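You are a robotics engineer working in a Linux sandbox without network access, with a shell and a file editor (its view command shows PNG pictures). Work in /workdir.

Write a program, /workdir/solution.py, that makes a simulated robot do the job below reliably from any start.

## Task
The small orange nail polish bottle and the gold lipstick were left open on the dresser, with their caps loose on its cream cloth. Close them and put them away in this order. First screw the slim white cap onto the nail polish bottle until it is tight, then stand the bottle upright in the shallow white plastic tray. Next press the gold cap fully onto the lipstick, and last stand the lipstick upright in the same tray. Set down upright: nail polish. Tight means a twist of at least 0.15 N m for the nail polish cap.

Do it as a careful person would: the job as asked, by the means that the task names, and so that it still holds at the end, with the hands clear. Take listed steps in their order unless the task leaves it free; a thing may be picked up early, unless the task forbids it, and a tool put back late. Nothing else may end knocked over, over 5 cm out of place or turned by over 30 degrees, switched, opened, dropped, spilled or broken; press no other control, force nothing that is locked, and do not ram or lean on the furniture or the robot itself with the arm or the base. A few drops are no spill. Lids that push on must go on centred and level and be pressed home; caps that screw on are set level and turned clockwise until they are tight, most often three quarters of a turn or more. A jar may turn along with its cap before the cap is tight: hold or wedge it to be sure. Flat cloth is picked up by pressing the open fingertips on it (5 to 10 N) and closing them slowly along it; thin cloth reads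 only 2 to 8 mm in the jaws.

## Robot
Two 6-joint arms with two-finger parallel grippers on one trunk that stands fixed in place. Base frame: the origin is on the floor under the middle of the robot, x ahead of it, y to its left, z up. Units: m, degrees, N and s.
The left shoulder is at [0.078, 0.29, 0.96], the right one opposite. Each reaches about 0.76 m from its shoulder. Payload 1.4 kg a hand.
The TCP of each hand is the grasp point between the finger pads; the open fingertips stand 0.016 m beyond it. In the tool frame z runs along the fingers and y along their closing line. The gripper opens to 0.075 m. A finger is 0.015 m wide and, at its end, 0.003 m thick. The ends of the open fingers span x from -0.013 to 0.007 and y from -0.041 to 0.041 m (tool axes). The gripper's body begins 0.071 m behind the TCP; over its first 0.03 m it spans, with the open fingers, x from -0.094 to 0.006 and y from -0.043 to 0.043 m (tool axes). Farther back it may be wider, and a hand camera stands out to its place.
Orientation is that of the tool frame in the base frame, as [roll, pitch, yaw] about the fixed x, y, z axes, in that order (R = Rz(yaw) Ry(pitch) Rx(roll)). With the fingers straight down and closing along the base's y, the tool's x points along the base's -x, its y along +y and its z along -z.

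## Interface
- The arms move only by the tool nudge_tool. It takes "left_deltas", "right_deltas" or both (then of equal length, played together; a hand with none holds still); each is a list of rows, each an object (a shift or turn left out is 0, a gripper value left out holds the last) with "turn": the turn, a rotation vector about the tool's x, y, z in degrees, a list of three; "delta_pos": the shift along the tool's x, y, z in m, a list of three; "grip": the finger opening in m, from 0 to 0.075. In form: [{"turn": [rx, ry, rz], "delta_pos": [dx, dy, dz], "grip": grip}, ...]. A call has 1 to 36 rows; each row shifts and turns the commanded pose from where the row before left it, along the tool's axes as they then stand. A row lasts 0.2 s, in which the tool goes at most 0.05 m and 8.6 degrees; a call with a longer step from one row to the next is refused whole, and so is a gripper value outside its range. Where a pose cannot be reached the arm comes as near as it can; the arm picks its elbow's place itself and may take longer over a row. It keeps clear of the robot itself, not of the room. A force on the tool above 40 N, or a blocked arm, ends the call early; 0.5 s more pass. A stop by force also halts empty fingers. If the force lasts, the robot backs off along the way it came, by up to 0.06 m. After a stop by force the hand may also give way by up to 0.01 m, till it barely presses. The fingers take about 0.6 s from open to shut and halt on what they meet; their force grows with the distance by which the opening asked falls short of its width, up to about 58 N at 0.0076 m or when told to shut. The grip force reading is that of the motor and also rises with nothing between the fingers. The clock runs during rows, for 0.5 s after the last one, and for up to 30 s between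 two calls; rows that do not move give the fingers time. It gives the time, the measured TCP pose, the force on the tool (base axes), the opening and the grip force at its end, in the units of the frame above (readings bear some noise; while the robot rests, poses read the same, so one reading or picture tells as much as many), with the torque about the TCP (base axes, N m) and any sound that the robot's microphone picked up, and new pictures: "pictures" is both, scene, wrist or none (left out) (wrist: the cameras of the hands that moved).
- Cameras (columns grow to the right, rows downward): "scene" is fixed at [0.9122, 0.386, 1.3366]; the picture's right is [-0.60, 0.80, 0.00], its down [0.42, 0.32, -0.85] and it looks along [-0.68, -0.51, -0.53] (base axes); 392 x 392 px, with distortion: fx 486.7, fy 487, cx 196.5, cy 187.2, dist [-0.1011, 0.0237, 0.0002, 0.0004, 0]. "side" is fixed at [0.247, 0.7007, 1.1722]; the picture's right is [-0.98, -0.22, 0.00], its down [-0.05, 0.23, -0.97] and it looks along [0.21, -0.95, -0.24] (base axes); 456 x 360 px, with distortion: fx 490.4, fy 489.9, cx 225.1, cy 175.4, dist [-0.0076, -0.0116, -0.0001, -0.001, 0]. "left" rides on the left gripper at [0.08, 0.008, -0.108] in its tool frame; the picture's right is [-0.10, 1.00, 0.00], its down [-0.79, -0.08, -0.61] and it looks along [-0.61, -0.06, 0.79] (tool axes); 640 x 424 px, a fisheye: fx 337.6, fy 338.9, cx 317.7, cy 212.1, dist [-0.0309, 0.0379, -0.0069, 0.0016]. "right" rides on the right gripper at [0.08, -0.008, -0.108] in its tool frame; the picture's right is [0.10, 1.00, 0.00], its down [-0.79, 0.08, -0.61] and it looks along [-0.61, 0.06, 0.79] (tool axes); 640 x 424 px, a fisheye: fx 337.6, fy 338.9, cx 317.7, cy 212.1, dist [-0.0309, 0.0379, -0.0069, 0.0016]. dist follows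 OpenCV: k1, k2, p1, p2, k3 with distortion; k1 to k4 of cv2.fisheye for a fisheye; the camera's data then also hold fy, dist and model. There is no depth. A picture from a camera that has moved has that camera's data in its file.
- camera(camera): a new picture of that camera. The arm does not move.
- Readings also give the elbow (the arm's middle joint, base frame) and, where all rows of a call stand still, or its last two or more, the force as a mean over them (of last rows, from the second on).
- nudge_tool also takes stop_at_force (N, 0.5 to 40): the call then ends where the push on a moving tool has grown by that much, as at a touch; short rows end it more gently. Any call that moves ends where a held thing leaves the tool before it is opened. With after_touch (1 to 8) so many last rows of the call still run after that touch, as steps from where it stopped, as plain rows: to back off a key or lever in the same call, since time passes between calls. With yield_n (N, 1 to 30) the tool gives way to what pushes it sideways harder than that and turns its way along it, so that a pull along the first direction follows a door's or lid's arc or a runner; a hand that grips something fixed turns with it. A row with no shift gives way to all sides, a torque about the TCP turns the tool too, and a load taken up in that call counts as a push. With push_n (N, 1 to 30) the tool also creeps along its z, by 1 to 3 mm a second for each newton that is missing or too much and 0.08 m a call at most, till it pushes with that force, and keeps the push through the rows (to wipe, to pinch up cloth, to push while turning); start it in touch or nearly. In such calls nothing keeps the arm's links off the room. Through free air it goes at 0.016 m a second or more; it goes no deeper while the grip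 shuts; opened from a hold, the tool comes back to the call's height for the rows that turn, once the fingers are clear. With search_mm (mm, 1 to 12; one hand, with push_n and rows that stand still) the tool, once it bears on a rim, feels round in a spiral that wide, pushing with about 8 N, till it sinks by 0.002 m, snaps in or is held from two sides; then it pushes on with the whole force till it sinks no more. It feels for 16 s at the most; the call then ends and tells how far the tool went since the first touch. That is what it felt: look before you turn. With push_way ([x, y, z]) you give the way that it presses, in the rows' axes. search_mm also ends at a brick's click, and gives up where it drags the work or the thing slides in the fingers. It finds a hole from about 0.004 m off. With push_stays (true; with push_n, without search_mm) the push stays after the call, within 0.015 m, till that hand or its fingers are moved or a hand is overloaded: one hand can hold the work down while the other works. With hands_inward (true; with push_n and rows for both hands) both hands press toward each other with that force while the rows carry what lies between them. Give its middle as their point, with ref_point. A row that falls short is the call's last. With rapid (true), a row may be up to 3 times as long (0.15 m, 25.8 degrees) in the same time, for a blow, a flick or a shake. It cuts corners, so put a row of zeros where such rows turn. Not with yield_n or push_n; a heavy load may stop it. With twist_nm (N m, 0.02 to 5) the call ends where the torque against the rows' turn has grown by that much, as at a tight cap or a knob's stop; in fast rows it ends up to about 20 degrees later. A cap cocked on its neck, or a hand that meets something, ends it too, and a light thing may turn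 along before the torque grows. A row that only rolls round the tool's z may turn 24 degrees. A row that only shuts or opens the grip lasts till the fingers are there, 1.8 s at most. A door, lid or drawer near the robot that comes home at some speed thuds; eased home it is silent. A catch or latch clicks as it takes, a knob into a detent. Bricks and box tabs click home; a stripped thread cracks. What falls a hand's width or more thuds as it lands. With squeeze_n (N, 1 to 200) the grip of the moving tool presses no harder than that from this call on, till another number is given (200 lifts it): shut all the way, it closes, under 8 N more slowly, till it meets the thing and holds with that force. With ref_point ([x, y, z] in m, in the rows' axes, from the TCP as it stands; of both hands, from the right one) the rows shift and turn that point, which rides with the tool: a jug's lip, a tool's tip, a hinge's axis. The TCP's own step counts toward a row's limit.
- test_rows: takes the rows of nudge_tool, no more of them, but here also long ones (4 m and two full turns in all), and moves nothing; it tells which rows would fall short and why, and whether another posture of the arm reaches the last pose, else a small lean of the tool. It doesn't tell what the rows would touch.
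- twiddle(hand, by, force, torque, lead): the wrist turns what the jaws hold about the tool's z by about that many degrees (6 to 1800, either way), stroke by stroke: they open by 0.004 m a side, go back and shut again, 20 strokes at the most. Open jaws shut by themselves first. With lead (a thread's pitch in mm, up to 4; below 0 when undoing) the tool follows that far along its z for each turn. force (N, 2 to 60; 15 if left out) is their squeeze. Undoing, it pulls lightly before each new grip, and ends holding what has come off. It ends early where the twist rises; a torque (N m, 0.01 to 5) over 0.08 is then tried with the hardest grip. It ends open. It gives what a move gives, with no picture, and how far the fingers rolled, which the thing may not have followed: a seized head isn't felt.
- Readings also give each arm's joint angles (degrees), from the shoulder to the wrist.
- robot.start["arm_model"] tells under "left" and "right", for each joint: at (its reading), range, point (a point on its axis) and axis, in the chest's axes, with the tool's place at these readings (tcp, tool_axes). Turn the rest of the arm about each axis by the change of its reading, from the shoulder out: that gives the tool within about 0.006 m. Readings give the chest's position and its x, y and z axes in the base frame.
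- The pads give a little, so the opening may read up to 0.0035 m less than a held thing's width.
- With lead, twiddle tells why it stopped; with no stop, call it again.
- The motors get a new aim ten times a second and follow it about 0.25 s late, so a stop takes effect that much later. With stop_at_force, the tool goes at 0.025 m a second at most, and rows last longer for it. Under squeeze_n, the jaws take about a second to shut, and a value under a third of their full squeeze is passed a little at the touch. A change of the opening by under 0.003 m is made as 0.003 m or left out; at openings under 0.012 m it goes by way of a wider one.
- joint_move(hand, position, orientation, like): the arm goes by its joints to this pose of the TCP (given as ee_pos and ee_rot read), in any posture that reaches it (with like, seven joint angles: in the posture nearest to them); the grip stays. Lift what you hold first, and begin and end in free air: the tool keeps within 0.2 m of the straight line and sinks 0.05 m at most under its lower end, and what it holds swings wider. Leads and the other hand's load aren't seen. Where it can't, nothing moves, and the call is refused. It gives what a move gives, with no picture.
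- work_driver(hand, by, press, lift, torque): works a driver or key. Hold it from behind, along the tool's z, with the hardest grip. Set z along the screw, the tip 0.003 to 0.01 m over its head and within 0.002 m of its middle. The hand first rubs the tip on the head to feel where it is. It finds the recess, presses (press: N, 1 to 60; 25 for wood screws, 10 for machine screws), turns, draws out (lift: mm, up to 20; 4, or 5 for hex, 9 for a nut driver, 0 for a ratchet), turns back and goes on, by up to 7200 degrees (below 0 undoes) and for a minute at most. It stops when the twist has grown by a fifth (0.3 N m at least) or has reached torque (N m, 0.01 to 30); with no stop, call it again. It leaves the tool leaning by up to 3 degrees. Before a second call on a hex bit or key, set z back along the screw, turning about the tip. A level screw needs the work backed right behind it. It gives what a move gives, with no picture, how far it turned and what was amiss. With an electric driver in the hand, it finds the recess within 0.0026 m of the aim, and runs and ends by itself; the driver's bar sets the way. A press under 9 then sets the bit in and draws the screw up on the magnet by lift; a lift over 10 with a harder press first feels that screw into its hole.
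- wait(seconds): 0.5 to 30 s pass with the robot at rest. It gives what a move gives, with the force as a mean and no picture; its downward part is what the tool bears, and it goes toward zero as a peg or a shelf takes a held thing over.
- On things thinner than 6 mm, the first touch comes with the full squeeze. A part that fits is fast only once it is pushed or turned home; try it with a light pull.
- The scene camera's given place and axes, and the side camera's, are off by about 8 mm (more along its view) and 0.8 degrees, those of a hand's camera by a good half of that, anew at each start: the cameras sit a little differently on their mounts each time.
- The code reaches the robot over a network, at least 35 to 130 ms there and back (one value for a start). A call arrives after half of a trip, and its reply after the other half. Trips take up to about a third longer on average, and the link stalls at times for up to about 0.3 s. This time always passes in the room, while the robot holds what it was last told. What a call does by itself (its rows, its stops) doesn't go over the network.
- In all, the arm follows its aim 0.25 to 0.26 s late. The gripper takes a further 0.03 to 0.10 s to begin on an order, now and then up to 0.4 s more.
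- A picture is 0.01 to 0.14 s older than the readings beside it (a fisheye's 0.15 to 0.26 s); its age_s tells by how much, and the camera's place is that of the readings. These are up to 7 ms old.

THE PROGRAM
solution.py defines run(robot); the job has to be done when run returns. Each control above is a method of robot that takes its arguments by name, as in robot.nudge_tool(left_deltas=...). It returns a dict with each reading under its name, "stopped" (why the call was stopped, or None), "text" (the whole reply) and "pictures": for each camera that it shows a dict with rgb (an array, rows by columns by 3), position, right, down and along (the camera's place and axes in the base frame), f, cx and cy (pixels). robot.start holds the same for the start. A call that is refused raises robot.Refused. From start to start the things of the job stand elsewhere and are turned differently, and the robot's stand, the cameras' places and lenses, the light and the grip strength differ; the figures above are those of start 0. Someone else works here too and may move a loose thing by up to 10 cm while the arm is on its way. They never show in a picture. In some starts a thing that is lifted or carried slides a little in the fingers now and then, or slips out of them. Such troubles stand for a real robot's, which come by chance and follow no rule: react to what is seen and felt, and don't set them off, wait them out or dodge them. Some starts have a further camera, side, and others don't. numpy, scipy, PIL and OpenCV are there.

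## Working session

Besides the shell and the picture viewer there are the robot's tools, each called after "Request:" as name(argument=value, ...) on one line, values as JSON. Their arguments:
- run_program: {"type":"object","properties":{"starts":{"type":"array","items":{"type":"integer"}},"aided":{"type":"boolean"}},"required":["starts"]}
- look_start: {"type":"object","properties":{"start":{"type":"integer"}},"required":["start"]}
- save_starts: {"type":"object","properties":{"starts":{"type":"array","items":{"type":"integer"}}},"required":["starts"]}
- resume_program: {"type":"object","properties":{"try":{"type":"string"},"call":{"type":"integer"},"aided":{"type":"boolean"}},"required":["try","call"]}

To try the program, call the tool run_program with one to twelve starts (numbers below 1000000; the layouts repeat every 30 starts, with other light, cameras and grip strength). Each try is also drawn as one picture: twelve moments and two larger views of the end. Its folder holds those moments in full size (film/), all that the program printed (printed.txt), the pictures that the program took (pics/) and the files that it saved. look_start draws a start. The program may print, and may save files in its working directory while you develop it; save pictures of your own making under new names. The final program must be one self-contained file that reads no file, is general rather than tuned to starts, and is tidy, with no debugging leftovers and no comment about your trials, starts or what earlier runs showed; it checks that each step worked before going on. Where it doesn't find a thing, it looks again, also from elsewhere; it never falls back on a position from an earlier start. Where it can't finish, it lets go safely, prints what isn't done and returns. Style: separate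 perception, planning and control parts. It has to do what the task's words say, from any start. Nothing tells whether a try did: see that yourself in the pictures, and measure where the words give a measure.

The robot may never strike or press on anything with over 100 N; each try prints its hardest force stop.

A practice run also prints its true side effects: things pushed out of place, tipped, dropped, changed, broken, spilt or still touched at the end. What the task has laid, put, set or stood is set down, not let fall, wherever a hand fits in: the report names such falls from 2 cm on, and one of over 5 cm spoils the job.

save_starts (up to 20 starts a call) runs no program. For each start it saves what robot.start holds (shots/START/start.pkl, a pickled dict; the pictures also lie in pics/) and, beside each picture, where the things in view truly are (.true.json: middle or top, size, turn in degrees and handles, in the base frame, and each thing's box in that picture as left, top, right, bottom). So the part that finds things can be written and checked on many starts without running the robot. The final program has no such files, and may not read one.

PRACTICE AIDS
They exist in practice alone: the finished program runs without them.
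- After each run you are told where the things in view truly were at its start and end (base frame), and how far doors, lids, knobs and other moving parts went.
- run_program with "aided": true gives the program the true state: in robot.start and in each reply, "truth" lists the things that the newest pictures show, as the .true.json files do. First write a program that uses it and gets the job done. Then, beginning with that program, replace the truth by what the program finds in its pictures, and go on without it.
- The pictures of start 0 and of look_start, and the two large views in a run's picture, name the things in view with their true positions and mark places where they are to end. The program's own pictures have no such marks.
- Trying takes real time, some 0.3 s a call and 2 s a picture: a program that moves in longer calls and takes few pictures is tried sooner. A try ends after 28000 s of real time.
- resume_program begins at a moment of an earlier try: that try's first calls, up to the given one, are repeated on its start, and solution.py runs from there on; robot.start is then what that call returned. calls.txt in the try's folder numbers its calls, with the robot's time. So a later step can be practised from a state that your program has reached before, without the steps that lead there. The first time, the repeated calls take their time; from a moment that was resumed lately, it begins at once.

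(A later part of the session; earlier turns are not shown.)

```bash
cd /workdir && ls && wc -l src/*.py && cat src/0_geometry.py src/1_images.py
```

```text
a1.py
a10.py
a11.py
a12.py
a2.py
a3.py
a4.py
a5.py
a6.py
a7.py
a8.py
a9.py
a9b.py
a9c.py
build.py
data
dev.py
devlib.py
e1.py
e10.py
e2.py
e3.py
e4.py
e5.py
e6.py
e7.py
e8.py
e9.py
ecommon.py
exp.py
fing.py
fing2.py
finger.pkl
kin.py
lay.py
lg.py
mont.py
off.py
off2.py
off3.py
ov.py
pics
plot.py
prof.pkl
prof.py
runs
sfm.py
sh.py
shots
show.py
solution.py
src
src_old
start0
t_det.py
vis.py
x.py
  162 src/0_geometry.py
  306 src/1_images.py
  244 src/2_tracker.py
  175 src/3_finding.py
  227 src/4_planning.py
  149 src/5_control.py
  356 src/6_job.py
 1619 total
"""Close the nail polish and the lipstick, and stand both in the tray.

Lengths are in metres and angles in radians, unless a name or a comment says
otherwise. A pose is a 4 x 4 matrix in the robot's base frame.
"""
import cv2
import numpy as np
from scipy.spatial import KDTree
from scipy.spatial.transform import Rotation

MM = 1e-3
DEG = np.pi / 180
UP = np.array([0.0, 0.0, 1.0])
LEFT, RIGHT = "left", "right"
OTHER = {LEFT: RIGHT, RIGHT: LEFT}
BOTTLE, WHITE_CAP = "nail polish bottle", "white cap"
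LIPSTICK, GOLD_CAP = "lipstick", "gold cap"
TABLE, FRONT, TRAY = "dresser top", "dresser's front edge", "tray"


class Trouble(Exception):
    """A step did not work out; the message says what."""


# =============================================================================
# Geometry
# =============================================================================

def unit(v):
    return v / (np.linalg.norm(v, axis=-1, keepdims=True) + 1e-12)


def rotation(vector):
    angle = np.sqrt(np.dot(vector, vector)) + 1e-15
    x, y, z = np.asarray(vector) / angle
    k = np.array([[0, -z, y], [z, 0, -x], [-y, x, 0]])
    return np.eye(3) + np.sin(angle) * k + (1 - np.cos(angle)) * k @ k


def rotation_vector(matrix):
    return Rotation.from_matrix(matrix).as_rotvec()


def exact_axes(x, y, z):
    """The rotation matrix nearest to three rounded axes."""
    return Rotation.from_matrix(np.array([x, y, z]).T).as_matrix()


def pose(position=(0, 0, 0), axes=None):
    out = np.eye(4)
    out[:3, 3] = position
    if axes is not None:
        out[:3, :3] = axes
    return out


def offset(six):
    """The pose of a shift and a rotation vector."""
    return pose(six[:3], rotation(six[3:]))


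def inverse(p):
    return pose(-p[:3, :3].T @ p[:3, 3], p[:3, :3].T)


def place(p, points):
    return np.asarray(points) @ p[:3, :3].T + p[:3, 3]


def shifted(p, shift):
    return pose(p[:3, 3] + shift, p[:3, :3])


def turned(p, vector, pivot):
    """The pose after a turn by a rotation vector about a point."""
    turn = rotation(vector)
    return pose(pivot + turn @ (p[:3, 3] - pivot), turn @ p[:3, :3])


def turn_between(a, b):
    """The rotation vector that takes direction a to direction b."""
    normal = np.cross(a, b)
    return unit(normal) * np.arctan2(np.linalg.norm(normal), np.dot(a, b))


def difference(a, b):
    """Shift and rotation vector (base axes) that take pose a to pose b."""
    return np.r_[b[:3, 3] - a[:3, 3], rotation_vector(b[:3, :3] @ a[:3, :3].T)]


def line(a, b, step, angle_step):
    """Poses on the straight way from a (left out) to b."""
    gap = difference(a, b)
    count = int(max(np.linalg.norm(gap[:3]) / step, np.linalg.norm(gap[3:]) / angle_step)) + 1
    return [pose(a[:3, 3] + gap[:3] * t, rotation(gap[3:] * t) @ a[:3, :3])
            for t in np.arange(1, count + 1) / count]


def heading(azimuth):
    return np.array([np.cos(azimuth), np.sin(azimuth), 0.0])


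def azimuth_of(v):
    return np.arctan2(v[1], v[0])


def hand_axes(azimuth, pitch):
    """Tool axes with the fingers raised from straight down by pitch, toward azimuth."""
    return rotation(UP * azimuth) @ rotation([0, -pitch, 0]) @ np.diag([-1.0, 1.0, -1.0])


def axes_along(direction):
    """Axes whose z is the given direction."""
    return rotation(turn_between(UP, unit(direction)))


class Arm:
    """Kinematics of one arm, from the model that the robot reports."""

    JOINTS = [0, 1, 3, 4, 5, 6]

    def __init__(self, start, side):
        model = start["arm_model"][side]
        chest = pose(start["chest position"], exact_axes(*start["chest axes"]))
        self.home = np.array(model["at"])[self.JOINTS] * DEG
        self.limits = np.array(model["range"])[self.JOINTS] * DEG
        self.points = place(chest, np.array(model["point"])[self.JOINTS])
        self.axes = unit(np.array(model["axis"])[self.JOINTS] @ chest[:3, :3].T)
        self.tool = chest @ pose(model["tcp"], exact_axes(*model["tool_axes"]))
        self.base = self.points[0]

    def chain(self, q):
        """The tool's pose, and each joint's point and axis."""
        turn, shift, points, axes = np.eye(3), np.zeros(3), [], []
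        for point, axis, angle in zip(self.points, self.axes, q - self.home):
            points.append(turn @ point + shift)
            axes.append(turn @ axis)
            step = rotation(axes[-1] * angle)
            turn, shift = step @ turn, step @ (shift - points[-1]) + points[-1]
        return pose(shift, turn) @ self.tool, np.array(points), np.array(axes)

    def forward(self, q):
        return self.chain(q)[0]

    def jacobian(self, q):
        tool, points, axes = self.chain(q)
        return np.r_[np.cross(axes, tool[:3, 3] - points).T, axes.T]

    def solve(self, goal, q, margin=0.0):
        """Joint angles for a tool pose, and by how much they miss it."""
        weight = np.array([1, 1, 1, 0.2, 0.2, 0.2])
        for _ in range(40):
            error = difference(self.forward(q), goal) * weight
            if np.linalg.norm(error) < 0.01 * MM:
                break
            jac = self.jacobian(q) * weight[:, None]
            step = jac.T @ np.linalg.solve(jac @ jac.T + 3e-5 * np.eye(6), error)
            step *= min(1, 20 * DEG / np.abs(step).max())
            q = np.clip(q + step, self.limits[:, 0] + margin, self.limits[:, 1] - margin)
        return q, np.linalg.norm(error)


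# =============================================================================
# Perception: shapes, pictures and outlines
# =============================================================================

class Solid:
    """A thing that is round about its z axis; profile rows are (radius, height) in mm."""

    def __init__(self, paint, profile):
        self.paint = paint
        self.profile = np.array([(0, 0)] + profile + [(0, profile[-1][1])]) * MM
        self.radius, self.height = self.profile.max(axis=0)

    def radius_at(self, z):
        heights = self.profile[:, 1] + 1e-9 * np.arange(len(self.profile))
        return np.interp(z, heights, self.profile[:, 0], 0, 0)

    def corners(self, grown=0.0):
        return np.array([heading(angle) * (r + grown) + UP * z
                         for r, z in self.profile[1:-1] for angle in np.arange(12) * 30 * DEG])

    def hides(self, points, eye, beyond=0.0):
        """Which points are behind or in the solid (own frame), seen from eye."""
        rays = unit(points - eye)
        nearest = rays @ (UP * self.height / 2 - eye)
        depths = nearest[:, None] + np.arange(-36, 37) * MM
        probes = eye + rays[:, None] * depths[..., None]
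        inside = np.hypot(probes[..., 0], probes[..., 1]) < self.radius_at(probes[..., 2])
        return (inside & (depths < np.linalg.norm(points - eye, axis=1)[:, None] + beyond)).any(axis=1)

    def outline(self, eye, step):
        """Points of the silhouette seen from eye and their outward normals (own frame)."""
        distance, rows = np.hypot(eye[0], eye[1]), []
        sides = np.diff(self.profile, axis=0)
        normals = unit(sides[:, ::-1] * [1, -1])
        for i, (corner, side, normal) in enumerate(zip(self.profile, sides, normals)):
            graze = (corner[0] * normal[0] - normal[1] * (eye[2] - corner[1])) / (distance * normal[0] + 1e-12)
            if abs(graze) < 1:
                count = int(np.linalg.norm(side) / step + 0.5)
                rows += [(*(corner + side * (k + 0.5) / count), sign * np.arccos(graze), *unit(side), 0, *normal)
                         for k in range(count) for sign in (1, -1)]
            if i and sides[i - 1, 0] * side[1] > sides[i - 1, 1] * side[0]:
                angles = np.arange(-np.pi, np.pi, step / corner[0])
                to_eye = np.c_[distance * np.cos(angles), np.full(len(angles), eye[2])] - corner
                rim = (to_eye @ normal > 0) != (to_eye @ normals[i - 1] > 0)
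                rows += [(*corner, angle, 0, 0, 1, *(normal + normals[i - 1])) for angle in angles[rim]]
        r, z, angle, run_r, run_z, run_round, out_r, out_z = np.array(rows).T[..., None]
        angle = angle + azimuth_of(eye)
        radial = np.c_[np.cos(angle), np.sin(angle), 0 * angle]
        points = r * radial + z * UP
        normal = unit(np.cross(run_r * radial + run_z * UP + run_round * np.cross(UP, radial), eye - points))
        normal *= np.sign((normal * (out_r * radial + out_z * UP)).sum(axis=1, keepdims=True))
        free = ~self.hides(points + 0.3 * MM * normal, eye, beyond=1.0)
        return points[free], normal[free]


class Tray:
    """The tray: thin walls round a floor. Its frame is at its foot, with x along its length."""

    HALF, HEIGHT, FLOOR = np.array([0.084, 0.054]), 0.035, 0.004

    @classmethod
    def beyond_wall(cls, points):
        return (np.abs(points[..., :2]) - cls.HALF).max(axis=-1)

    @classmethod
    def hides(cls, points, eye):
        """Which points are behind a wall (own frame), seen from eye."""
        climb = (cls.HEIGHT + 3 * MM - points[:, 2]) / np.maximum(eye[2] - points[:, 2], MM)
        shares = np.clip(climb, 0, 1)[:, None] * np.linspace(0, 1, 12)
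        inside = cls.beyond_wall(points[:, None] + shares[..., None] * (eye - points)[:, None]) < 0
        return inside.any(axis=1) & ~inside.all(axis=1)


SOLIDS = {
    BOTTLE: Solid("orange", [(13.3, 0), (14.7, 2.7), (13.6, 29.9), (5.7, 36.3), (5.7, 43.5)]),
    LIPSTICK: Solid("gold", [(8.2, 0), (8.9, 0.8), (8.9, 24.8), (7.4, 25.8), (7.4, 48.6), (5.9, 49.4),
                             (5.9, 57.7), (2.2, 65.8)]),
    GOLD_CAP: Solid("gold", [(9.6, 0), (9.6, 44.8), (8.9, 45.5)]),
    WHITE_CAP: Solid("white", [(8.1, 0), (6.0, 32.6), (5.3, 33.3)]),
}

# A finger's edge in the tool frame, y outward from its pad: down the pad's far side, then up its back.
FINGER_EDGE = np.array([(-40.1, 0, -35), (-21.5, 0, -6), (-13.2, 0, 6), (-3.6, 0, 15.7), (7.5, 0, 15.3),
                        (7.5, 2.5, 13.6), (7.3, 7.3, -12), (7.7, 22.2, -49)]) * MM
FINGER_ROOT = np.array([(7.7, 22, -64), (7.7, 0, -64), (-60, 0, -64)]) * MM
GRIPPER_BODY = np.array([(x, y, z) for x in (-94, 6) for y in (-43, 43) for z in (-101, -71)]) * MM


def sample(image, pixels):
    """The image's values at an array of (column, row) places."""
    flat = pixels.reshape(-1, 2).astype(np.float32)
    padded = np.resize(flat, (len(flat) // 1024 + 1, 1024, 2))
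    values = cv2.remap(image, padded, None, cv2.INTER_LINEAR, borderMode=cv2.BORDER_CONSTANT)
    return values.reshape((-1,) + image.shape[2:])[:len(flat)].reshape(pixels.shape[:-1] + image.shape[2:])


def ramp(x, low, high):
    return np.clip((x - low) / (high - low), 0, 1)


class View:
    """A picture of a hand's fisheye camera."""

    def __init__(self, picture, side, tint=None):
        self.side = side
        self.rgb = cv2.GaussianBlur(picture["rgb"].astype(np.float32), (0, 0), 0.5)
        self.pose = pose(picture["position"], exact_axes(picture["right"], picture["down"], picture["along"]))
        self.focal = np.array([picture["f"], picture["fy"]])
        self.centre = np.array([picture["cx"], picture["cy"]])
        self.distortion = np.r_[np.array(picture["dist"])[::-1], 1]
        self.hidden = np.zeros(self.rgb.shape[:2], np.float32)
        self.tint = self.cloth_tint() if tint is None else tint
        self.paints, self.grain = self.paint_maps(), self.grain_map()

    @property
    def eye(self):
        return self.pose[:3, 3]

    def project(self, points):
        local = (points - self.eye) @ self.pose[:3, :3]
        aside = np.hypot(local[..., 0], local[..., 1]) + 1e-12
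        angle = np.minimum(np.arctan2(aside, local[..., 2]), 1.6)
        scale = angle * np.polyval(self.distortion, angle ** 2) / aside
        return local[..., :2] * scale[..., None] * self.focal + self.centre

    def shows(self, pixels, margin=4):
        """Which pixels lie in the picture and beside the hands."""
        size = np.array(self.rgb.shape[1::-1])
        return ((pixels > margin) & (pixels < size - 1 - margin)).all(axis=-1) & (sample(self.hidden, pixels) < 0.5)

    def cover(self, bodies):
        """A mask of the pixels that some convex bodies, each given by its corners, take up."""
        mask = np.zeros(self.rgb.shape[:2], np.float32)
        for corners in bodies:
            if (unit(corners - self.eye) @ self.pose[:3, 2]).min() > 0.1:
                hull = cv2.convexHull(np.round(self.project(corners)).astype(np.int32))
                cv2.fillConvexPoly(mask, hull, 1)
        return mask

    def cloth_tint(self):
        """The colour of the bright, pale part of the picture, which is mostly cloth."""
        pixels = self.rgb[::3, ::3].reshape(-1, 3)
        pixels = pixels[(pixels.min(axis=1) > 0.6 * pixels.max(axis=1)) & (pixels.max(axis=1) < 250)]
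        bright = pixels[pixels.sum(axis=1) > np.percentile(pixels.sum(axis=1), 70)]
        return np.median(bright / bright[:, :1], axis=0)

    def paint_maps(self):
        """For each paint, how well each pixel matches it, from 0 to 1."""
        balanced = cv2.GaussianBlur(self.rgb, (0, 0), 0.7) / (255 * self.tint).astype(np.float32)
        hue, saturation, value = cv2.split(cv2.cvtColor(balanced, cv2.COLOR_RGB2HSV))
        hue = (hue + 120) % 360 - 120
        value = value / np.percentile(value, 92)
        vivid = ramp(saturation, 0.2, 0.45) * ramp(value, 0.15, 0.35)
        smooth = cv2.GaussianBlur(balanced, (0, 0), 1.0)
        blueness = np.log((smooth[..., 2] + 0.02) / (smooth[..., 0] + 0.02))
        pale = ramp(value, 0.28, 0.42) * ramp(saturation, 0.34, 0.24)
        return {"orange": vivid * ramp(np.abs(hue - 21), 13, 7),
                "gold": vivid * ramp(np.abs(hue - 44), 16, 10),
                "pink": vivid * ramp(np.abs(hue + 14), 24, 14),
                "lit": ramp(value, 0.18, 0.32),
                "pale": pale,
                "white": pale * ramp(blueness, -0.25, 0.25)}

    def grain_map(self):
        """For each pixel, the direction in which the colour changes, as cosine and sine of twice its angle."""
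        logs = np.log(cv2.GaussianBlur(self.rgb, (0, 0), 0.8) + 15)
        layers = np.dstack([logs.mean(axis=2), 3 * cv2.GaussianBlur(logs[..., 2] - logs[..., 0], (0, 0), 0.7)])
        x, y = cv2.Sobel(layers, -1, 1, 0), cv2.Sobel(layers, -1, 0, 1)
        moments = np.dstack([(x * x - y * y).sum(axis=2), (2 * x * y).sum(axis=2), (x * x + y * y).sum(axis=2)])
        moments = cv2.GaussianBlur(moments, (0, 0), 1.1)
        return moments[..., :2] / (moments[..., 2:] + 0.003)


class Outline:
    """Points of an edge in space with their pixels and the pixel directions across it."""

    def __init__(self, view, points, normals):
        self.view, self.points, self.pixels = view, points, view.project(points)
        slopes = np.stack([view.project(points + 1e-5 * e) - self.pixels for e in np.eye(3)], axis=-1) / 1e-5
        along = np.einsum("nij,nj->ni", slopes, np.cross(normals, points - view.eye))
        self.across = unit(along[:, ::-1] * [1, -1])
        self.across *= np.sign(np.einsum("ni,nij,nj->n", self.across, slopes, normals))[:, None]
        self.gain = np.einsum("ni,nij->nj", self.across, slopes)

    def rows(self):
        """How far each point moves across the edge (pixels) under a twist about the base's origin."""
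        return np.c_[self.gain, np.cross(self.points, self.gain)]

    def beside(self, image, distance, shifts=np.zeros(2)):
        return sample(image, self.pixels + distance * self.across + shifts[..., None, :])

    def edges(self, reach, shading, faint):
        """Distance across to the strongest near edge, and how clear it is (0 to 1).

        shading is the weight of a step in brightness beside one in colour; a
        step of the size faint counts half.
        """
        steps = np.arange(-reach - 2, reach + 2.01, 0.25)
        probes = self.pixels[:, None] + steps[:, None] * self.across[:, None]
        along = (self.across[:, ::-1] * [1, -1])[:, None]
        colours = sum(sample(self.view.rgb, probes + k * along) for k in (-1, 0, 1)) / 3
        change, colour = colours[:, 8:] - colours[:, :-8], unit(colours[:, 8:] + colours[:, :-8])
        size = np.sqrt(np.maximum((change ** 2).sum(-1) - (1 - shading ** 2) * (change * colour).sum(-1) ** 2, 0))
        steps, before, here, after = steps[5:-5], size[:, :-2], size[:, 1:-1], size[:, 2:]
        peaks = (here >= after) & (here > before) & (np.abs(steps) <= reach)
        merit = peaks * here * np.exp(-(steps / reach) ** 2)
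        best = np.arange(len(merit)), merit.argmax(axis=1)
        bend = before[best] - 2 * here[best] + after[best] - 1e-6
        distance = steps[best[1]] + 0.25 * np.clip(0.5 * (before[best] - after[best]) / bend, -1, 1)
        return distance, peaks[best] * here[best] ** 2 / (here[best] ** 2 + faint ** 2)


def paint_image(view, name):
    paint = view.paints[SOLIDS[name].paint]
    return np.maximum(paint, view.paints["pink"]) if name == LIPSTICK else paint


def solid_outline(view, name, where, others=(), step=1.2 * MM):
    """The outline of a thing at a pose, less what the other (name, pose) pairs and the fingers hide."""
    points, normals = SOLIDS[name].outline(place(inverse(where), view.eye), step)
    points, normals = place(where, points), normals @ where[:3, :3].T
    free = view.shows(view.project(points))
    for other, there in others:
        back = inverse(there)
        free &= ~SOLIDS.get(other, Tray).hides(place(back, points + 0.3 * MM * normals), place(back, view.eye))
    return Outline(view, points[free], normals[free]), free.mean()


def paint_step(name, inside, outside):
    """How clearly the paint ends between two samples; white is only a shade bluer than the cloth."""
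    return np.clip((inside - outside) * (14 if SOLIDS[name].paint == "white" else 1), -1, 1)


def outline_match(outline, name, shifts):
    """How well the picture shows a thing's outline, on all sides, at each of the pixel shifts; about 1 at best.

    White on cream is faint, so there the direction of the edges counts too, and deep shadow hardly at all.
    """
    view, paint = outline.view, paint_image(outline.view, name)
    inside, outside = outline.beside(paint, -2, shifts), outline.beside(paint, 2, shifts)
    step = outline.beside(view.rgb, -1.5, shifts), outline.beside(view.rgb, 1.5, shifts)
    contrast = np.linalg.norm(step[0] - step[1], axis=-1) / (step[0].sum(axis=-1) + step[1].sum(axis=-1) + 60)
    match = 0.6 * paint_step(name, inside, outside) + 0.4 * ramp(inside, 0.1, 0.45) * ramp(contrast, 0.005, 0.03)
    weights = np.ones(match.shape)
    if SOLIDS[name].paint == "white":
        x, y = outline.across.T
        aligned = (outline.beside(view.grain, 0, shifts) * np.c_[x * x - y * y, 2 * x * y]).sum(axis=-1)
        match = 0.6 * match + 0.8 * aligned * np.sqrt(outline.beside(view.paints["pale"], -2, shifts))
        weights = 0.2 + np.maximum(*(outline.beside(view.paints["lit"], side, shifts) for side in (-2, 2)))
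    weights /= weights.sum(axis=-1, keepdims=True)
    mean = (weights * match).sum(axis=-1)
    return mean - np.linalg.norm((weights * (match - mean[..., None])) @ outline.across, axis=-1)


def best_shift(outline, name, doubt):
    """The pixel shift at which a thing's outline fits best, given the shift's covariance, and how well."""
    reach = min(3.5 * np.sqrt(np.linalg.eigvalsh(doubt)[-1]), 90)
    shift = np.zeros(2)
    for span, step in ((reach, 2 if reach > 8 else 1), (1.5, 0.5)):
        ticks = np.arange(-(span // step), span // step + 1) * step
        shifts = shift + np.stack(np.meshgrid(ticks, ticks), axis=-1).reshape(-1, 2)
        surprise = (shifts @ np.linalg.inv(doubt) * shifts).sum(axis=1)
        shifts, surprise = shifts[surprise < 16], surprise[surprise < 16]
        match = outline_match(outline, name, shifts)
        best = np.argmax(match * (1 - 0.015 * surprise))
        shift = shifts[best]
    return shift, match[best]


def finger_outline(view, tool, opening):
    points, runs = [], []
    for sign in (1, -1):
        edge = place(tool, (FINGER_EDGE + [0, opening / 2, 0]) * [1, sign, 1])
        pad_in_view = sign * place(inverse(tool), view.eye)[1] < opening / 2 - 12 * MM
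        for a, b in list(zip(edge, edge[1:]))[0 if pad_in_view else 4:]:
            count = int(np.linalg.norm(b - a) / (1.5 * MM))
            points += [a + (b - a) * (k + 0.5) / count for k in range(count)]
            runs += [b - a] * count
    return Outline(view, np.array(points), unit(np.cross(runs, np.array(points) - view.eye)))


def hand_corners(tool, opening):
    """The corners of each finger and of the gripper's body."""
    finger = np.r_[FINGER_EDGE, FINGER_ROOT] + [0, opening / 2, 0]
    return [place(tool, corners) for corners in (finger, finger * [1, -1, 1], GRIPPER_BODY)]


def finger_mask(view, tool, opening):
    """The pixels that a hand's fingers take up in its own camera."""
    mask = np.zeros(view.rgb.shape[:2], np.float32)
    for corners in hand_corners(tool, opening + 1.4 * MM)[:2]:
        cv2.fillPoly(mask, [np.round(view.project(corners)).astype(np.int32)], 1)
    return mask


def finger_shift(view, tool, opening):
    """The shift of the camera (tool axes) at which the fingers' edges fit the picture best."""
    outline = finger_outline(view, tool, opening)
    ticks = np.arange(-15, 16) * MM
    shifts = np.stack(np.meshgrid(ticks, ticks, ticks[::2]), axis=-1).reshape(-1, 3) @ view.pose[:3, :3].T
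    image = cv2.GaussianBlur(np.log(view.rgb + 25), (0, 0), 1.3)
    pixels, across = view.project(outline.points[::3] - shifts[:, None]), 2 * outline.across[::3]
    contrast = np.linalg.norm(sample(image, pixels + across) - sample(image, pixels - across), axis=-1)
    return shifts[np.minimum(contrast, 0.4).mean(axis=1).argmax()] @ tool[:3, :3]
```

```bash
cd /workdir && cat src/2_tracker.py src/3_finding.py
```

```text
# =============================================================================
# Perception: where the hands and the things truly are
# =============================================================================

def spread(*millimetres_and_degrees):
    return np.array(millimetres_and_degrees) * ([MM] * 3 + [DEG] * 3)


class Tracker:
    """An iterated Kalman filter over the arms' errors and the things' poses.

    Each arm has offsets of its joints, an offset of its camera's mount and
    some play that changes as it moves. Each thing has a pose on a carrier:
    the dresser top, a hand or another thing. The measurements are edges of
    the things and of the fingers in the hands' pictures.
    """

    JOINT_OFFSETS = np.array([0.4, 2, 2, 2.5, 2, 2.5]) * DEG
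    MOUNT = spread(4, 4, 4, 0.3, 0.3, 0.3)
    PLAY = spread(1.5, 1.5, 1.5, 0.25, 0.25, 0.25)
    STANDING = spread(20, 20, 0.2, 0.1, 0.1, 0.1)
    CREEP = spread(0.1, 0.1, 0.05, 0.02, 0.02, 0)
    HELD_CREEP = spread(0.3, 0.3, 0.3, 0.5, 0.5, 0)
    SHARED_EDGE_NOISE = np.array([0.3, 0.3, 0.5])
    SEEN = 0.4

    def __init__(self, start):
        self.arms, self.blocks, sigmas = {side: Arm(start, side) for side in (LEFT, RIGHT)}, {}, []
        for key, sigma in ([((side, "joints"), self.JOINT_OFFSETS) for side in self.arms]
                           + [((side, "mount"), self.MOUNT) for side in self.arms]
                           + [((side, "play"), self.PLAY) for side in self.arms]
                           + [(TABLE, [0.05])] + [(name, self.STANDING) for name in (*SOLIDS, TRAY, FRONT)]):
            self.blocks[key] = slice(len(sigmas), len(sigmas) + len(sigma))
            sigmas += list(sigma)
        self.state, self.covariance = np.zeros(len(sigmas)), np.diag(np.square(sigmas))
        self.state[self.blocks[TABLE]] = 0.8
        self.things, self.joints, self.openings, self.tints = {}, {}, {}, {}
        self.mounts = {side: inverse(read_pose(start, side)) @ View(start["pictures"][side], side).pose
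                       for side in self.arms}
        self.read(start)

    def read(self, reply):
        """Take over the arms' readings; the play changes as the arms move."""
        for side, arm in self.arms.items():
            rough = np.array(reply[side + "_joint angles"])[Arm.JOINTS] * DEG
            q = arm.solve(read_pose(reply, side), rough)[0]
            travel = np.abs(q - self.joints.get(side, q)).max()
            keep = np.exp(-travel / (40 * DEG) - 0.02 * (travel > 0.1 * DEG))
            block = self.blocks[side, "play"]
            self.state[block] *= keep
            self.covariance[block] *= keep
            self.covariance[:, block] *= keep
            self.loosen((side, "play"), self.PLAY * np.sqrt(1 - keep ** 2))
            self.joints[side], self.openings[side] = q, reply[side + "_width"]

    def loosen(self, key, sigma):
        block = self.blocks[key]
        self.covariance[block, block] += np.diag(np.square(sigma))

    def put(self, name, carrier, where, sigma):
        """Note that a thing is at about this pose and rides on that carrier."""
        block = self.blocks[name]
        self.things[name] = carrier, inverse(self.poses()[carrier]) @ where
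        self.state[block] = self.covariance[block] = self.covariance[:, block] = 0
        self.loosen(name, sigma)

    def hand_over(self, name, carrier, sigma):
        """Note that a thing now rides on another carrier, and may have moved by about sigma."""
        block, slopes, where = self.blocks[name], self.slopes(), self[name]
        twists = (slopes[name] - slopes[carrier]).T
        change = np.eye(len(self.state))
        change[block] = np.c_[(twists[:, :3] + np.cross(twists[:, 3:], where[:3, 3])) @ where[:3, :3],
                              twists[:, 3:] @ where[:3, :3]].T
        self.covariance = change @ self.covariance @ change.T
        self.things[name], self.state[block] = (carrier, inverse(self[carrier]) @ where), 0
        self.loosen(name, sigma)

    def seat(self, name, carrier, height, sigma):
        """Note that a thing has come to rest upright on a carrier, at this height on it."""
        self.hand_over(name, carrier, sigma)
        self.things[name] = carrier, pose([*self.things[name][1][:2, 3], height])
        known = np.arange(len(self.state))[self.blocks[name]][2:]
        self.covariance[known] = self.covariance[:, known] = 0
        self.covariance[known, known] = np.square(self.STANDING[2:])

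    def pinch(self, name, side):
        """Note that a hand has shut on a thing, whose axis is thus midway between the pads."""
        self.hand_over(name, side, spread(0.5, 0.5, 0.3, 1.5, 1.5, 0.1))
        block, seat = self.blocks[name], self.things[name][1]
        closing = seat[1, :3]
        self.covariance[block, block] += np.kron(np.diag([(5 * MM) ** 2, 0]), np.outer(closing, closing))
        points = np.outer([0.25, 0.75], UP * SOLIDS[name].height)
        rows = np.zeros((2, len(self.state)))
        rows[:, block] = np.c_[[closing, closing], np.cross(points, closing)]
        gain = self.covariance @ rows.T @ np.linalg.inv(rows @ self.covariance @ rows.T + np.eye(2) * (0.3 * MM) ** 2)
        self.state -= gain @ place(seat, points)[:, 1]
        self.covariance -= gain @ rows @ self.covariance

    @property
    def solids(self):
        return [name for name in SOLIDS if name in self.things]

    def carrier(self, name):
        return self.things[name][0]

    def load(self, carrier):
        """The things that ride on a carrier, and those that ride on them."""
        riders = [name for name in self.solids if self.carrier(name) == carrier]
        return riders + [name for rider in riders for name in self.load(rider)]

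    def poses(self, state=None):
        """The true poses of the dresser top, the tools, their cameras and the known things."""
        state = self.state if state is None else state
        out = {TABLE: pose(UP * state[self.blocks[TABLE]])}
        for side, arm in self.arms.items():
            joints, mount, play = (state[self.blocks[side, part]] for part in ("joints", "mount", "play"))
            out[side] = arm.forward(self.joints[side] + joints) @ offset(play)
            out[side, "camera"] = out[side] @ self.mounts[side] @ offset(mount)
        for name in sorted(self.things, key=lambda n: self.things[n][0] in SOLIDS):
            carrier, seat = self.things[name]
            out[name] = out[carrier] @ seat @ offset(state[self.blocks[name]])
        return out

    def __getitem__(self, key):
        return self.poses()[key]

    @property
    def table_height(self):
        return self.state[self.blocks[TABLE]][0]

    def tool_at(self, side, q):
        """The tool's true pose at these joint readings."""
        joints, play = (self.state[self.blocks[side, part]] for part in ("joints", "play"))
        return self.arms[side].forward(q + joints) @ offset(play)

    def joints_for(self, side, goal, near, margin=0.0):
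        """The joint readings at which the tool is truly at goal, and by how much they miss it."""
        offsets = self.state[self.blocks[side, "joints"]]
        goal = goal @ inverse(offset(self.state[self.blocks[side, "play"]]))
        arm = self.arms[side]
        q, miss = arm.solve(goal, near + offsets, margin)
        return q - offsets, miss

    def slopes(self):
        """For each pose, its twist about the base's origin per unit of each state variable."""
        backs = {key: inverse(p) for key, p in self.poses().items()}
        slopes = {key: np.zeros((6, len(self.state))) for key in backs}
        for i, nudge in enumerate(np.eye(len(self.state)) * 1e-6):
            for key, p in self.poses(self.state + nudge).items():
                m = p @ backs[key]
                slopes[key][:, i] = np.r_[m[:3, 3], m[2, 1], m[0, 2], m[1, 0]] / 1e-6
        return slopes

    def view(self, side, picture):
        """Take in a picture; the fingers' edges in it tell how the camera sits on the hand."""
        first = side not in self.tints
        view = View(picture, side, self.tints.get(side))
        self.tints[side] = view.tint
        if first:
            shift = finger_shift(view, self.aim(view)[side], self.openings[side])
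            self.state[self.blocks[side, "mount"]][:3] += shift @ self.mounts[side][:3, :3]
        self.fit(view, [side], (4, 3, 2, 2) if first else (2, 2), self.state)
        return view

    def aim(self, view):
        """Give a view the best known pose of its camera; return all poses."""
        poses, side = self.poses(), view.side
        view.pose = poses[side, "camera"]
        other = view.cover(hand_corners(poses[OTHER[side]], self.openings[OTHER[side]]))
        view.hidden = finger_mask(view, poses[side], self.openings[side]) + cv2.dilate(other, np.ones((5, 5)))
        return poses

    def outline(self, view, name, poses, step=1.2 * MM):
        others = [(other, poses[other]) for other in self.things if other not in (name, FRONT)]
        return solid_outline(view, name, poses[name], others, step)

    def measure(self, view, key, poses, reach):
        """The outline of a hand's fingers or of a thing, the distances to the picture's edges and their weight matrix."""
        if key in self.arms:
            outline = finger_outline(view, poses[key], self.openings[key])
            distances, clear = outline.edges(reach, 1.0, 20)
        else:
            outline = self.outline(view, key, poses)[0]
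            distances, clear = outline.edges(reach, 0.4, 6)
            clear *= ramp(outline.beside(paint_image(view, key), -3), 0.05, 0.3)
        weights = np.diag(clear / (1 + (4 * distances / reach) ** 2))
        shared = np.c_[outline.across, np.ones(len(clear))]
        ties = np.linalg.inv(shared.T @ weights @ shared + np.diag(self.SHARED_EDGE_NOISE ** -2))
        return outline, distances, weights - weights @ shared @ ties @ shared.T @ weights

    def fit(self, view, keys, reaches, guess):
        """Update the filter with the edges of these hands or things, starting from a guess of the state."""
        prior, slopes, information = self.state.copy(), self.slopes(), scaled_inverse(self.covariance)
        self.state = guess.copy()
        for reach in reaches:
            poses, total, pull = self.aim(view), information.copy(), information @ (prior - self.state)
            for key in keys:
                outline, distances, weights = self.measure(view, key, poses, reach)
                rows = outline.rows() @ (slopes[key] - slopes[view.side, "camera"])
                total += rows.T @ weights @ rows
                pull += rows.T @ weights @ distances
            self.covariance = scaled_inverse(total)
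            self.state += self.covariance @ pull
        self.aim(view)

    def spot(self, view, names):
        """Find the things' outlines one by one, each near where the ones before let it be expected.

        Returns the state that this suggests and how well each thing matched; hidden ones are left out.
        """
        prior, covariance, slopes, matches = self.state.copy(), self.covariance, self.slopes(), {}
        for name in [n for n in SOLIDS if n in names]:
            outline, share = self.outline(view, name, self.aim(view), 2 * MM)
            if share > 0.3:
                across = outline.across
                rows = outline.rows() @ (slopes[name] - slopes[view.side, "camera"])
                rows = np.linalg.solve(across.T @ across + 0.1 * np.eye(2), across.T @ rows)
                doubt = rows @ covariance @ rows.T + np.eye(2)
                shift, matches[name] = best_shift(outline, name, doubt + np.eye(2))
                if matches[name] > self.SEEN:
                    gain = covariance @ rows.T @ np.linalg.inv(doubt)
                    self.state, covariance = self.state + gain @ shift, covariance - gain @ rows @ covariance
        guess, self.state = self.state, prior
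        return guess, matches

    def follow(self, view, names):
        """Follow the named things in a view; return how well each was seen, unless it was hidden."""
        for name in names:
            self.loosen(name, self.HELD_CREEP if self.carrier(name) in self.arms else self.CREEP)
        guess, matches = self.spot(view, names)
        self.fit(view, [name for name in matches if matches[name] > self.SEEN], (4, 4, 3, 2, 2), guess)
        return matches


def scaled_inverse(matrix):
    scale = np.outer(*[np.diag(matrix) ** -0.5] * 2)
    return np.linalg.inv(matrix * scale) * scale


def read_pose(reply, side):
    axes = Rotation.from_euler("xyz", reply[side + "_ee_rot"], degrees=True).as_matrix()
    return pose(reply[side + "_ee_pos"], axes)


# =============================================================================
# Perception: finding the things, the tray and the dresser's front edge
# =============================================================================

def grid(frame, half, step):
    """Points of a square in a frame's x-y plane; x grows along the rows."""
    x, y = np.meshgrid(*[np.arange(-round(half / step), round(half / step) + 1) * step] * 2)
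    return place(frame, np.stack([x, y, 0 * x], axis=-1))


def rough_match(view, name, middles, axis):
    """A quick measure of how well a picture shows a thing at each of many places."""
    solid, paint = SOLIDS[name], paint_image(view, name)
    pixels = view.project(middles)
    likely = view.shows(pixels) & (sample(paint, pixels) > 0.35)
    middles = middles[likely][:, None]
    rays = unit(middles - view.eye)
    levels = np.linspace(0.1, 0.92, 7) * solid.height
    spine, radii = middles + (levels[:, None] - solid.height / 2) * axis, solid.radius_at(levels)[:, None]
    aside, ends = unit(np.cross(rays, axis)), np.array([[-1.0], [1.0]])
    away = np.cross(axis, aside) * np.sign(-rays @ axis)[..., None]
    rims = middles + ends * (solid.height / 2 * axis + solid.profile[[1, -2], :1] * away)
    steps, pale = [], []
    for edge, outward in ((spine + radii * aside, aside), (spine - radii * aside, -aside),
                          (rims, ends * np.cross(aside, rays))):
        pixels = view.project(np.array([edge - 3 * MM * outward, edge + 3 * MM * outward]))
        steps.append(paint_step(name, *sample(paint, pixels)).mean(axis=1))
        pale.append(sample(view.paints["pale"], pixels).min(axis=0).mean(axis=1))
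    scores = np.zeros(likely.shape, np.float32)
    scores[likely] = 0.7 * np.minimum(steps[0], steps[1]) + 0.3 * steps[2]
    if solid.paint == "white":
        scores[likely] *= ramp(np.mean(pale, axis=0), 0.65, 0.95)
    if name == LIPSTICK:
        scores[likely] *= ramp(sample(view.paints["pink"], view.project(spine[:, -2:])).max(axis=1), 0.1, 0.5)
    return scores


def search(views, name, near, half, axes, known):
    """The pose at which several views show a thing best, with its middle in a level square, and how well.

    known lists the (name, pose) pairs of other things, which it is not to be taken for.
    """
    solid, middles, peaks = SOLIDS[name], grid(pose(near), half, 3 * MM), []
    bodies = [place(there, SOLIDS[other].corners(1 * MM)) for other, there in known if other in SOLIDS]
    frees = [1 - sample(view.cover(bodies), view.project(middles)) for view in views]
    for axis in axes:
        scores = [rough_match(view, name, middles, axis) * free for view, free in zip(views, frees)]
        total = sum(cv2.dilate(score, np.ones((3, 3))) for score in scores) + 0.2 * sum(scores)
        tops = (total == cv2.dilate(total, np.ones((9, 9)))) & (total > 0.3)
        peaks += [(score, middle, axis) for score, middle in zip(total[tops], middles[tops])]
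    best = None, 0
    for _, middle, axis in sorted(peaks, key=lambda peak: -peak[0])[:8]:
        where = pose(middle - axis * solid.height / 2, axes_along(axis))
        outlines = [solid_outline(view, name, where, known, 2 * MM) for view in views]
        matches = [best_shift(outline, name, 3 * np.eye(2))[1] for outline, share in outlines if share > 0.75]
        if len(matches) >= min(2, len(views)):
            near = grid(pose(middle), 4 * MM, 2 * MM)
            rough = sorted(rough_match(view, name, near, axis).max() for view in views)[-len(matches):]
            best = max(best, (where, np.mean(matches + rough)), key=lambda entry: entry[1])
    return best


def rolled(image, rows, columns):
    """The image with each pixel replaced by the one so many rows and columns on."""
    return np.roll(image, (-rows, -columns), (0, 1))


def from_above(view, frame, half, step):
    """A square of a plane as a view shows it; the layers are brightness (log), paleness and whether it is seen."""
    pixels = view.project(grid(frame, half, step))
    light = np.log(sample(view.rgb, pixels).sum(axis=-1) + 30)
    return np.dstack([light, sample(view.paints["pale"], pixels), view.shows(pixels, 8)]).astype(np.float32)


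def turned_layers(image, degrees):
    size = len(image)
    return cv2.split(cv2.warpAffine(image, cv2.getRotationMatrix2D((size // 2, size // 2), degrees, 1), (size, size)))


def find_tray(views, near, half):
    """The tray's pose in a square of the dresser top, from its bright rim, and how well that shows."""
    step, centre, best = 2 * MM, pose(near + UP * Tray.HEIGHT), (None, 0)
    images = [from_above(view, centre, half, step) for view in views]
    length, width = np.round(Tray.HALF / step).astype(int)
    for yaw in np.arange(0, 180, 2.5):
        layers, score = [turned_layers(image, yaw) for image in images], 1
        count = sum(shown for _, _, shown in layers) + 0.1
        for down, right in ((1, 0), (-1, 0), (0, 1), (0, -1)):
            rim = 0.03
            for light, pale, shown in layers:
                drop = light - 0.7 * rolled(light, 2 * down, 2 * right) - 0.3 * rolled(light, -2 * down, -2 * right)
                rim += shown * cv2.dilate(pale * ramp(drop, 0.02, 0.15), np.ones((3, 1) if down else (1, 3)))
            side = (2 * length - 7, 1) if down else (1, 2 * width - 7)
            score *= rolled(cv2.blur(rim / count, side, borderType=cv2.BORDER_CONSTANT), down * width, right * length)
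        floor = cv2.blur((sum(pale * shown for _, pale, shown in layers) + 0.1) / count, (2 * length - 3, 2 * width - 3))
        score = cv2.blur(np.maximum(score, 0) ** 0.25 * floor, (3, 3))
        if score.max() > best[1]:
            y, x = (np.array(np.unravel_index(score.argmax(), score.shape)) - len(score) // 2) * step
            best = centre @ pose(axes=rotation(UP * yaw * DEG)) @ pose([x, y, -Tray.HEIGHT]), score.max()
    return best


def find_hem(views, near):
    """A frame on the cloth's hem that faces the robot (x points onto the cloth), and how well the hem shows."""
    step, half, best = 3 * MM, 0.3, (None, 0)
    images = [from_above(view, pose(near), half, step) for view in views]
    for azimuth in azimuth_of(near) / DEG + np.arange(-75, 76):
        drops, count = 0, 0.1
        for light, pale, shown in (turned_layers(image, azimuth) for image in images):
            both = shown[:, 6:] * shown[:, :-6]
            drops, count = drops + both * pale[:, 6:] * ramp(light[:, 6:] - light[:, :-6], 0.1, 0.8), count + both
        hem = np.convolve((drops / count)[45:-45, :len(count) // 2].mean(axis=0), np.ones(5) / 5, "same")
        if hem.max() > best[1]:
            best = pose(near, rotation(UP * azimuth * DEG)) @ pose([(hem.argmax() + 3) * step - half, 0, 0]), hem.max()
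    return best


class Eyes:
    """Takes pictures with the hands' cameras and keeps the tracker up to date."""

    WORKSPACE = np.array([0.5, -0.03, 0.0]), 0.35
    WOOD_RIM = 0.025
    FOUND = 0.7

    def __init__(self, robot, tracker):
        self.robot, self.tracker, self.views = robot, tracker, []
        self.missed = dict.fromkeys(SOLIDS, 1)

    def look(self, side, names=tuple(SOLIDS)):
        """Take a picture and follow the named things in it; return those that were seen where expected."""
        tracker = self.tracker
        view = tracker.view(side, self.robot.camera(camera=side)["pictures"][side])
        self.views = [old for old in self.views[-3:] if np.linalg.norm(old.eye - view.eye) > 0.03] + [view]
        matches = tracker.follow(view, [name for name in names if name in tracker.things])
        for name, match in matches.items():
            self.missed[name] = 0 if match > tracker.SEEN else self.missed[name] + 1
        return [name for name in matches if not self.missed[name]]

    def whereabouts(self, name, half):
        """The middle and half the side of the square of the dresser top in which a thing can be."""
        near, half = (self.tracker[name][:3, 3], half) if name in self.tracker.things else self.WORKSPACE
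        return np.r_[near[:2], self.tracker.table_height], half

    def find(self, name):
        """Search the last views for a standing thing; the faint white cap takes several."""
        tracker, (near, half) = self.tracker, self.whereabouts(name, 0.15)
        views = self.views[-3:] if name == WHITE_CAP else self.views[-1:]
        known = [(other, tracker[other]) for other in tracker.things
                 if other not in (FRONT, name, *tracker.load(name)) and not self.missed.get(other)]
        where, score = search(views, name, near + UP * SOLIDS[name].height / 2, half, [UP], known)
        if score > self.FOUND and (name != WHITE_CAP or len(views) == 3):
            tracker.put(name, TABLE, where, tracker.STANDING if name != WHITE_CAP else tracker.STANDING / 4)
            tracker.follow(views[-1], [name])
            self.missed[name] = 0

    def note(self, landmark, where):
        """Keep a landmark's pose such that it shares later corrections of the camera that saw it."""
        self.tracker.put(landmark, self.views[-1].side, where, spread(1, 1, 1, 0.1, 0.1, 0.1))
        self.tracker.hand_over(landmark, TABLE, np.zeros(6))

    def find_tray(self, count):
        """Search so many of the last views for the tray; tell whether it was found."""
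        where, score = find_tray(self.views[-count:], *self.whereabouts(TRAY, 0.22))
        if score > 0.55:
            self.note(TRAY, where)
        return score > 0.55

    def find_front(self):
        """Search the last views for the cloth's hem, which runs along the dresser's front edge."""
        near = np.mean([self.tracker[name][:3, 3] for name in self.tracker.solids], axis=0)
        where, score = find_hem(self.views, near)
        if score > 0.35:
            self.note(FRONT, where @ pose([-self.WOOD_RIM, 0, 0]))
```

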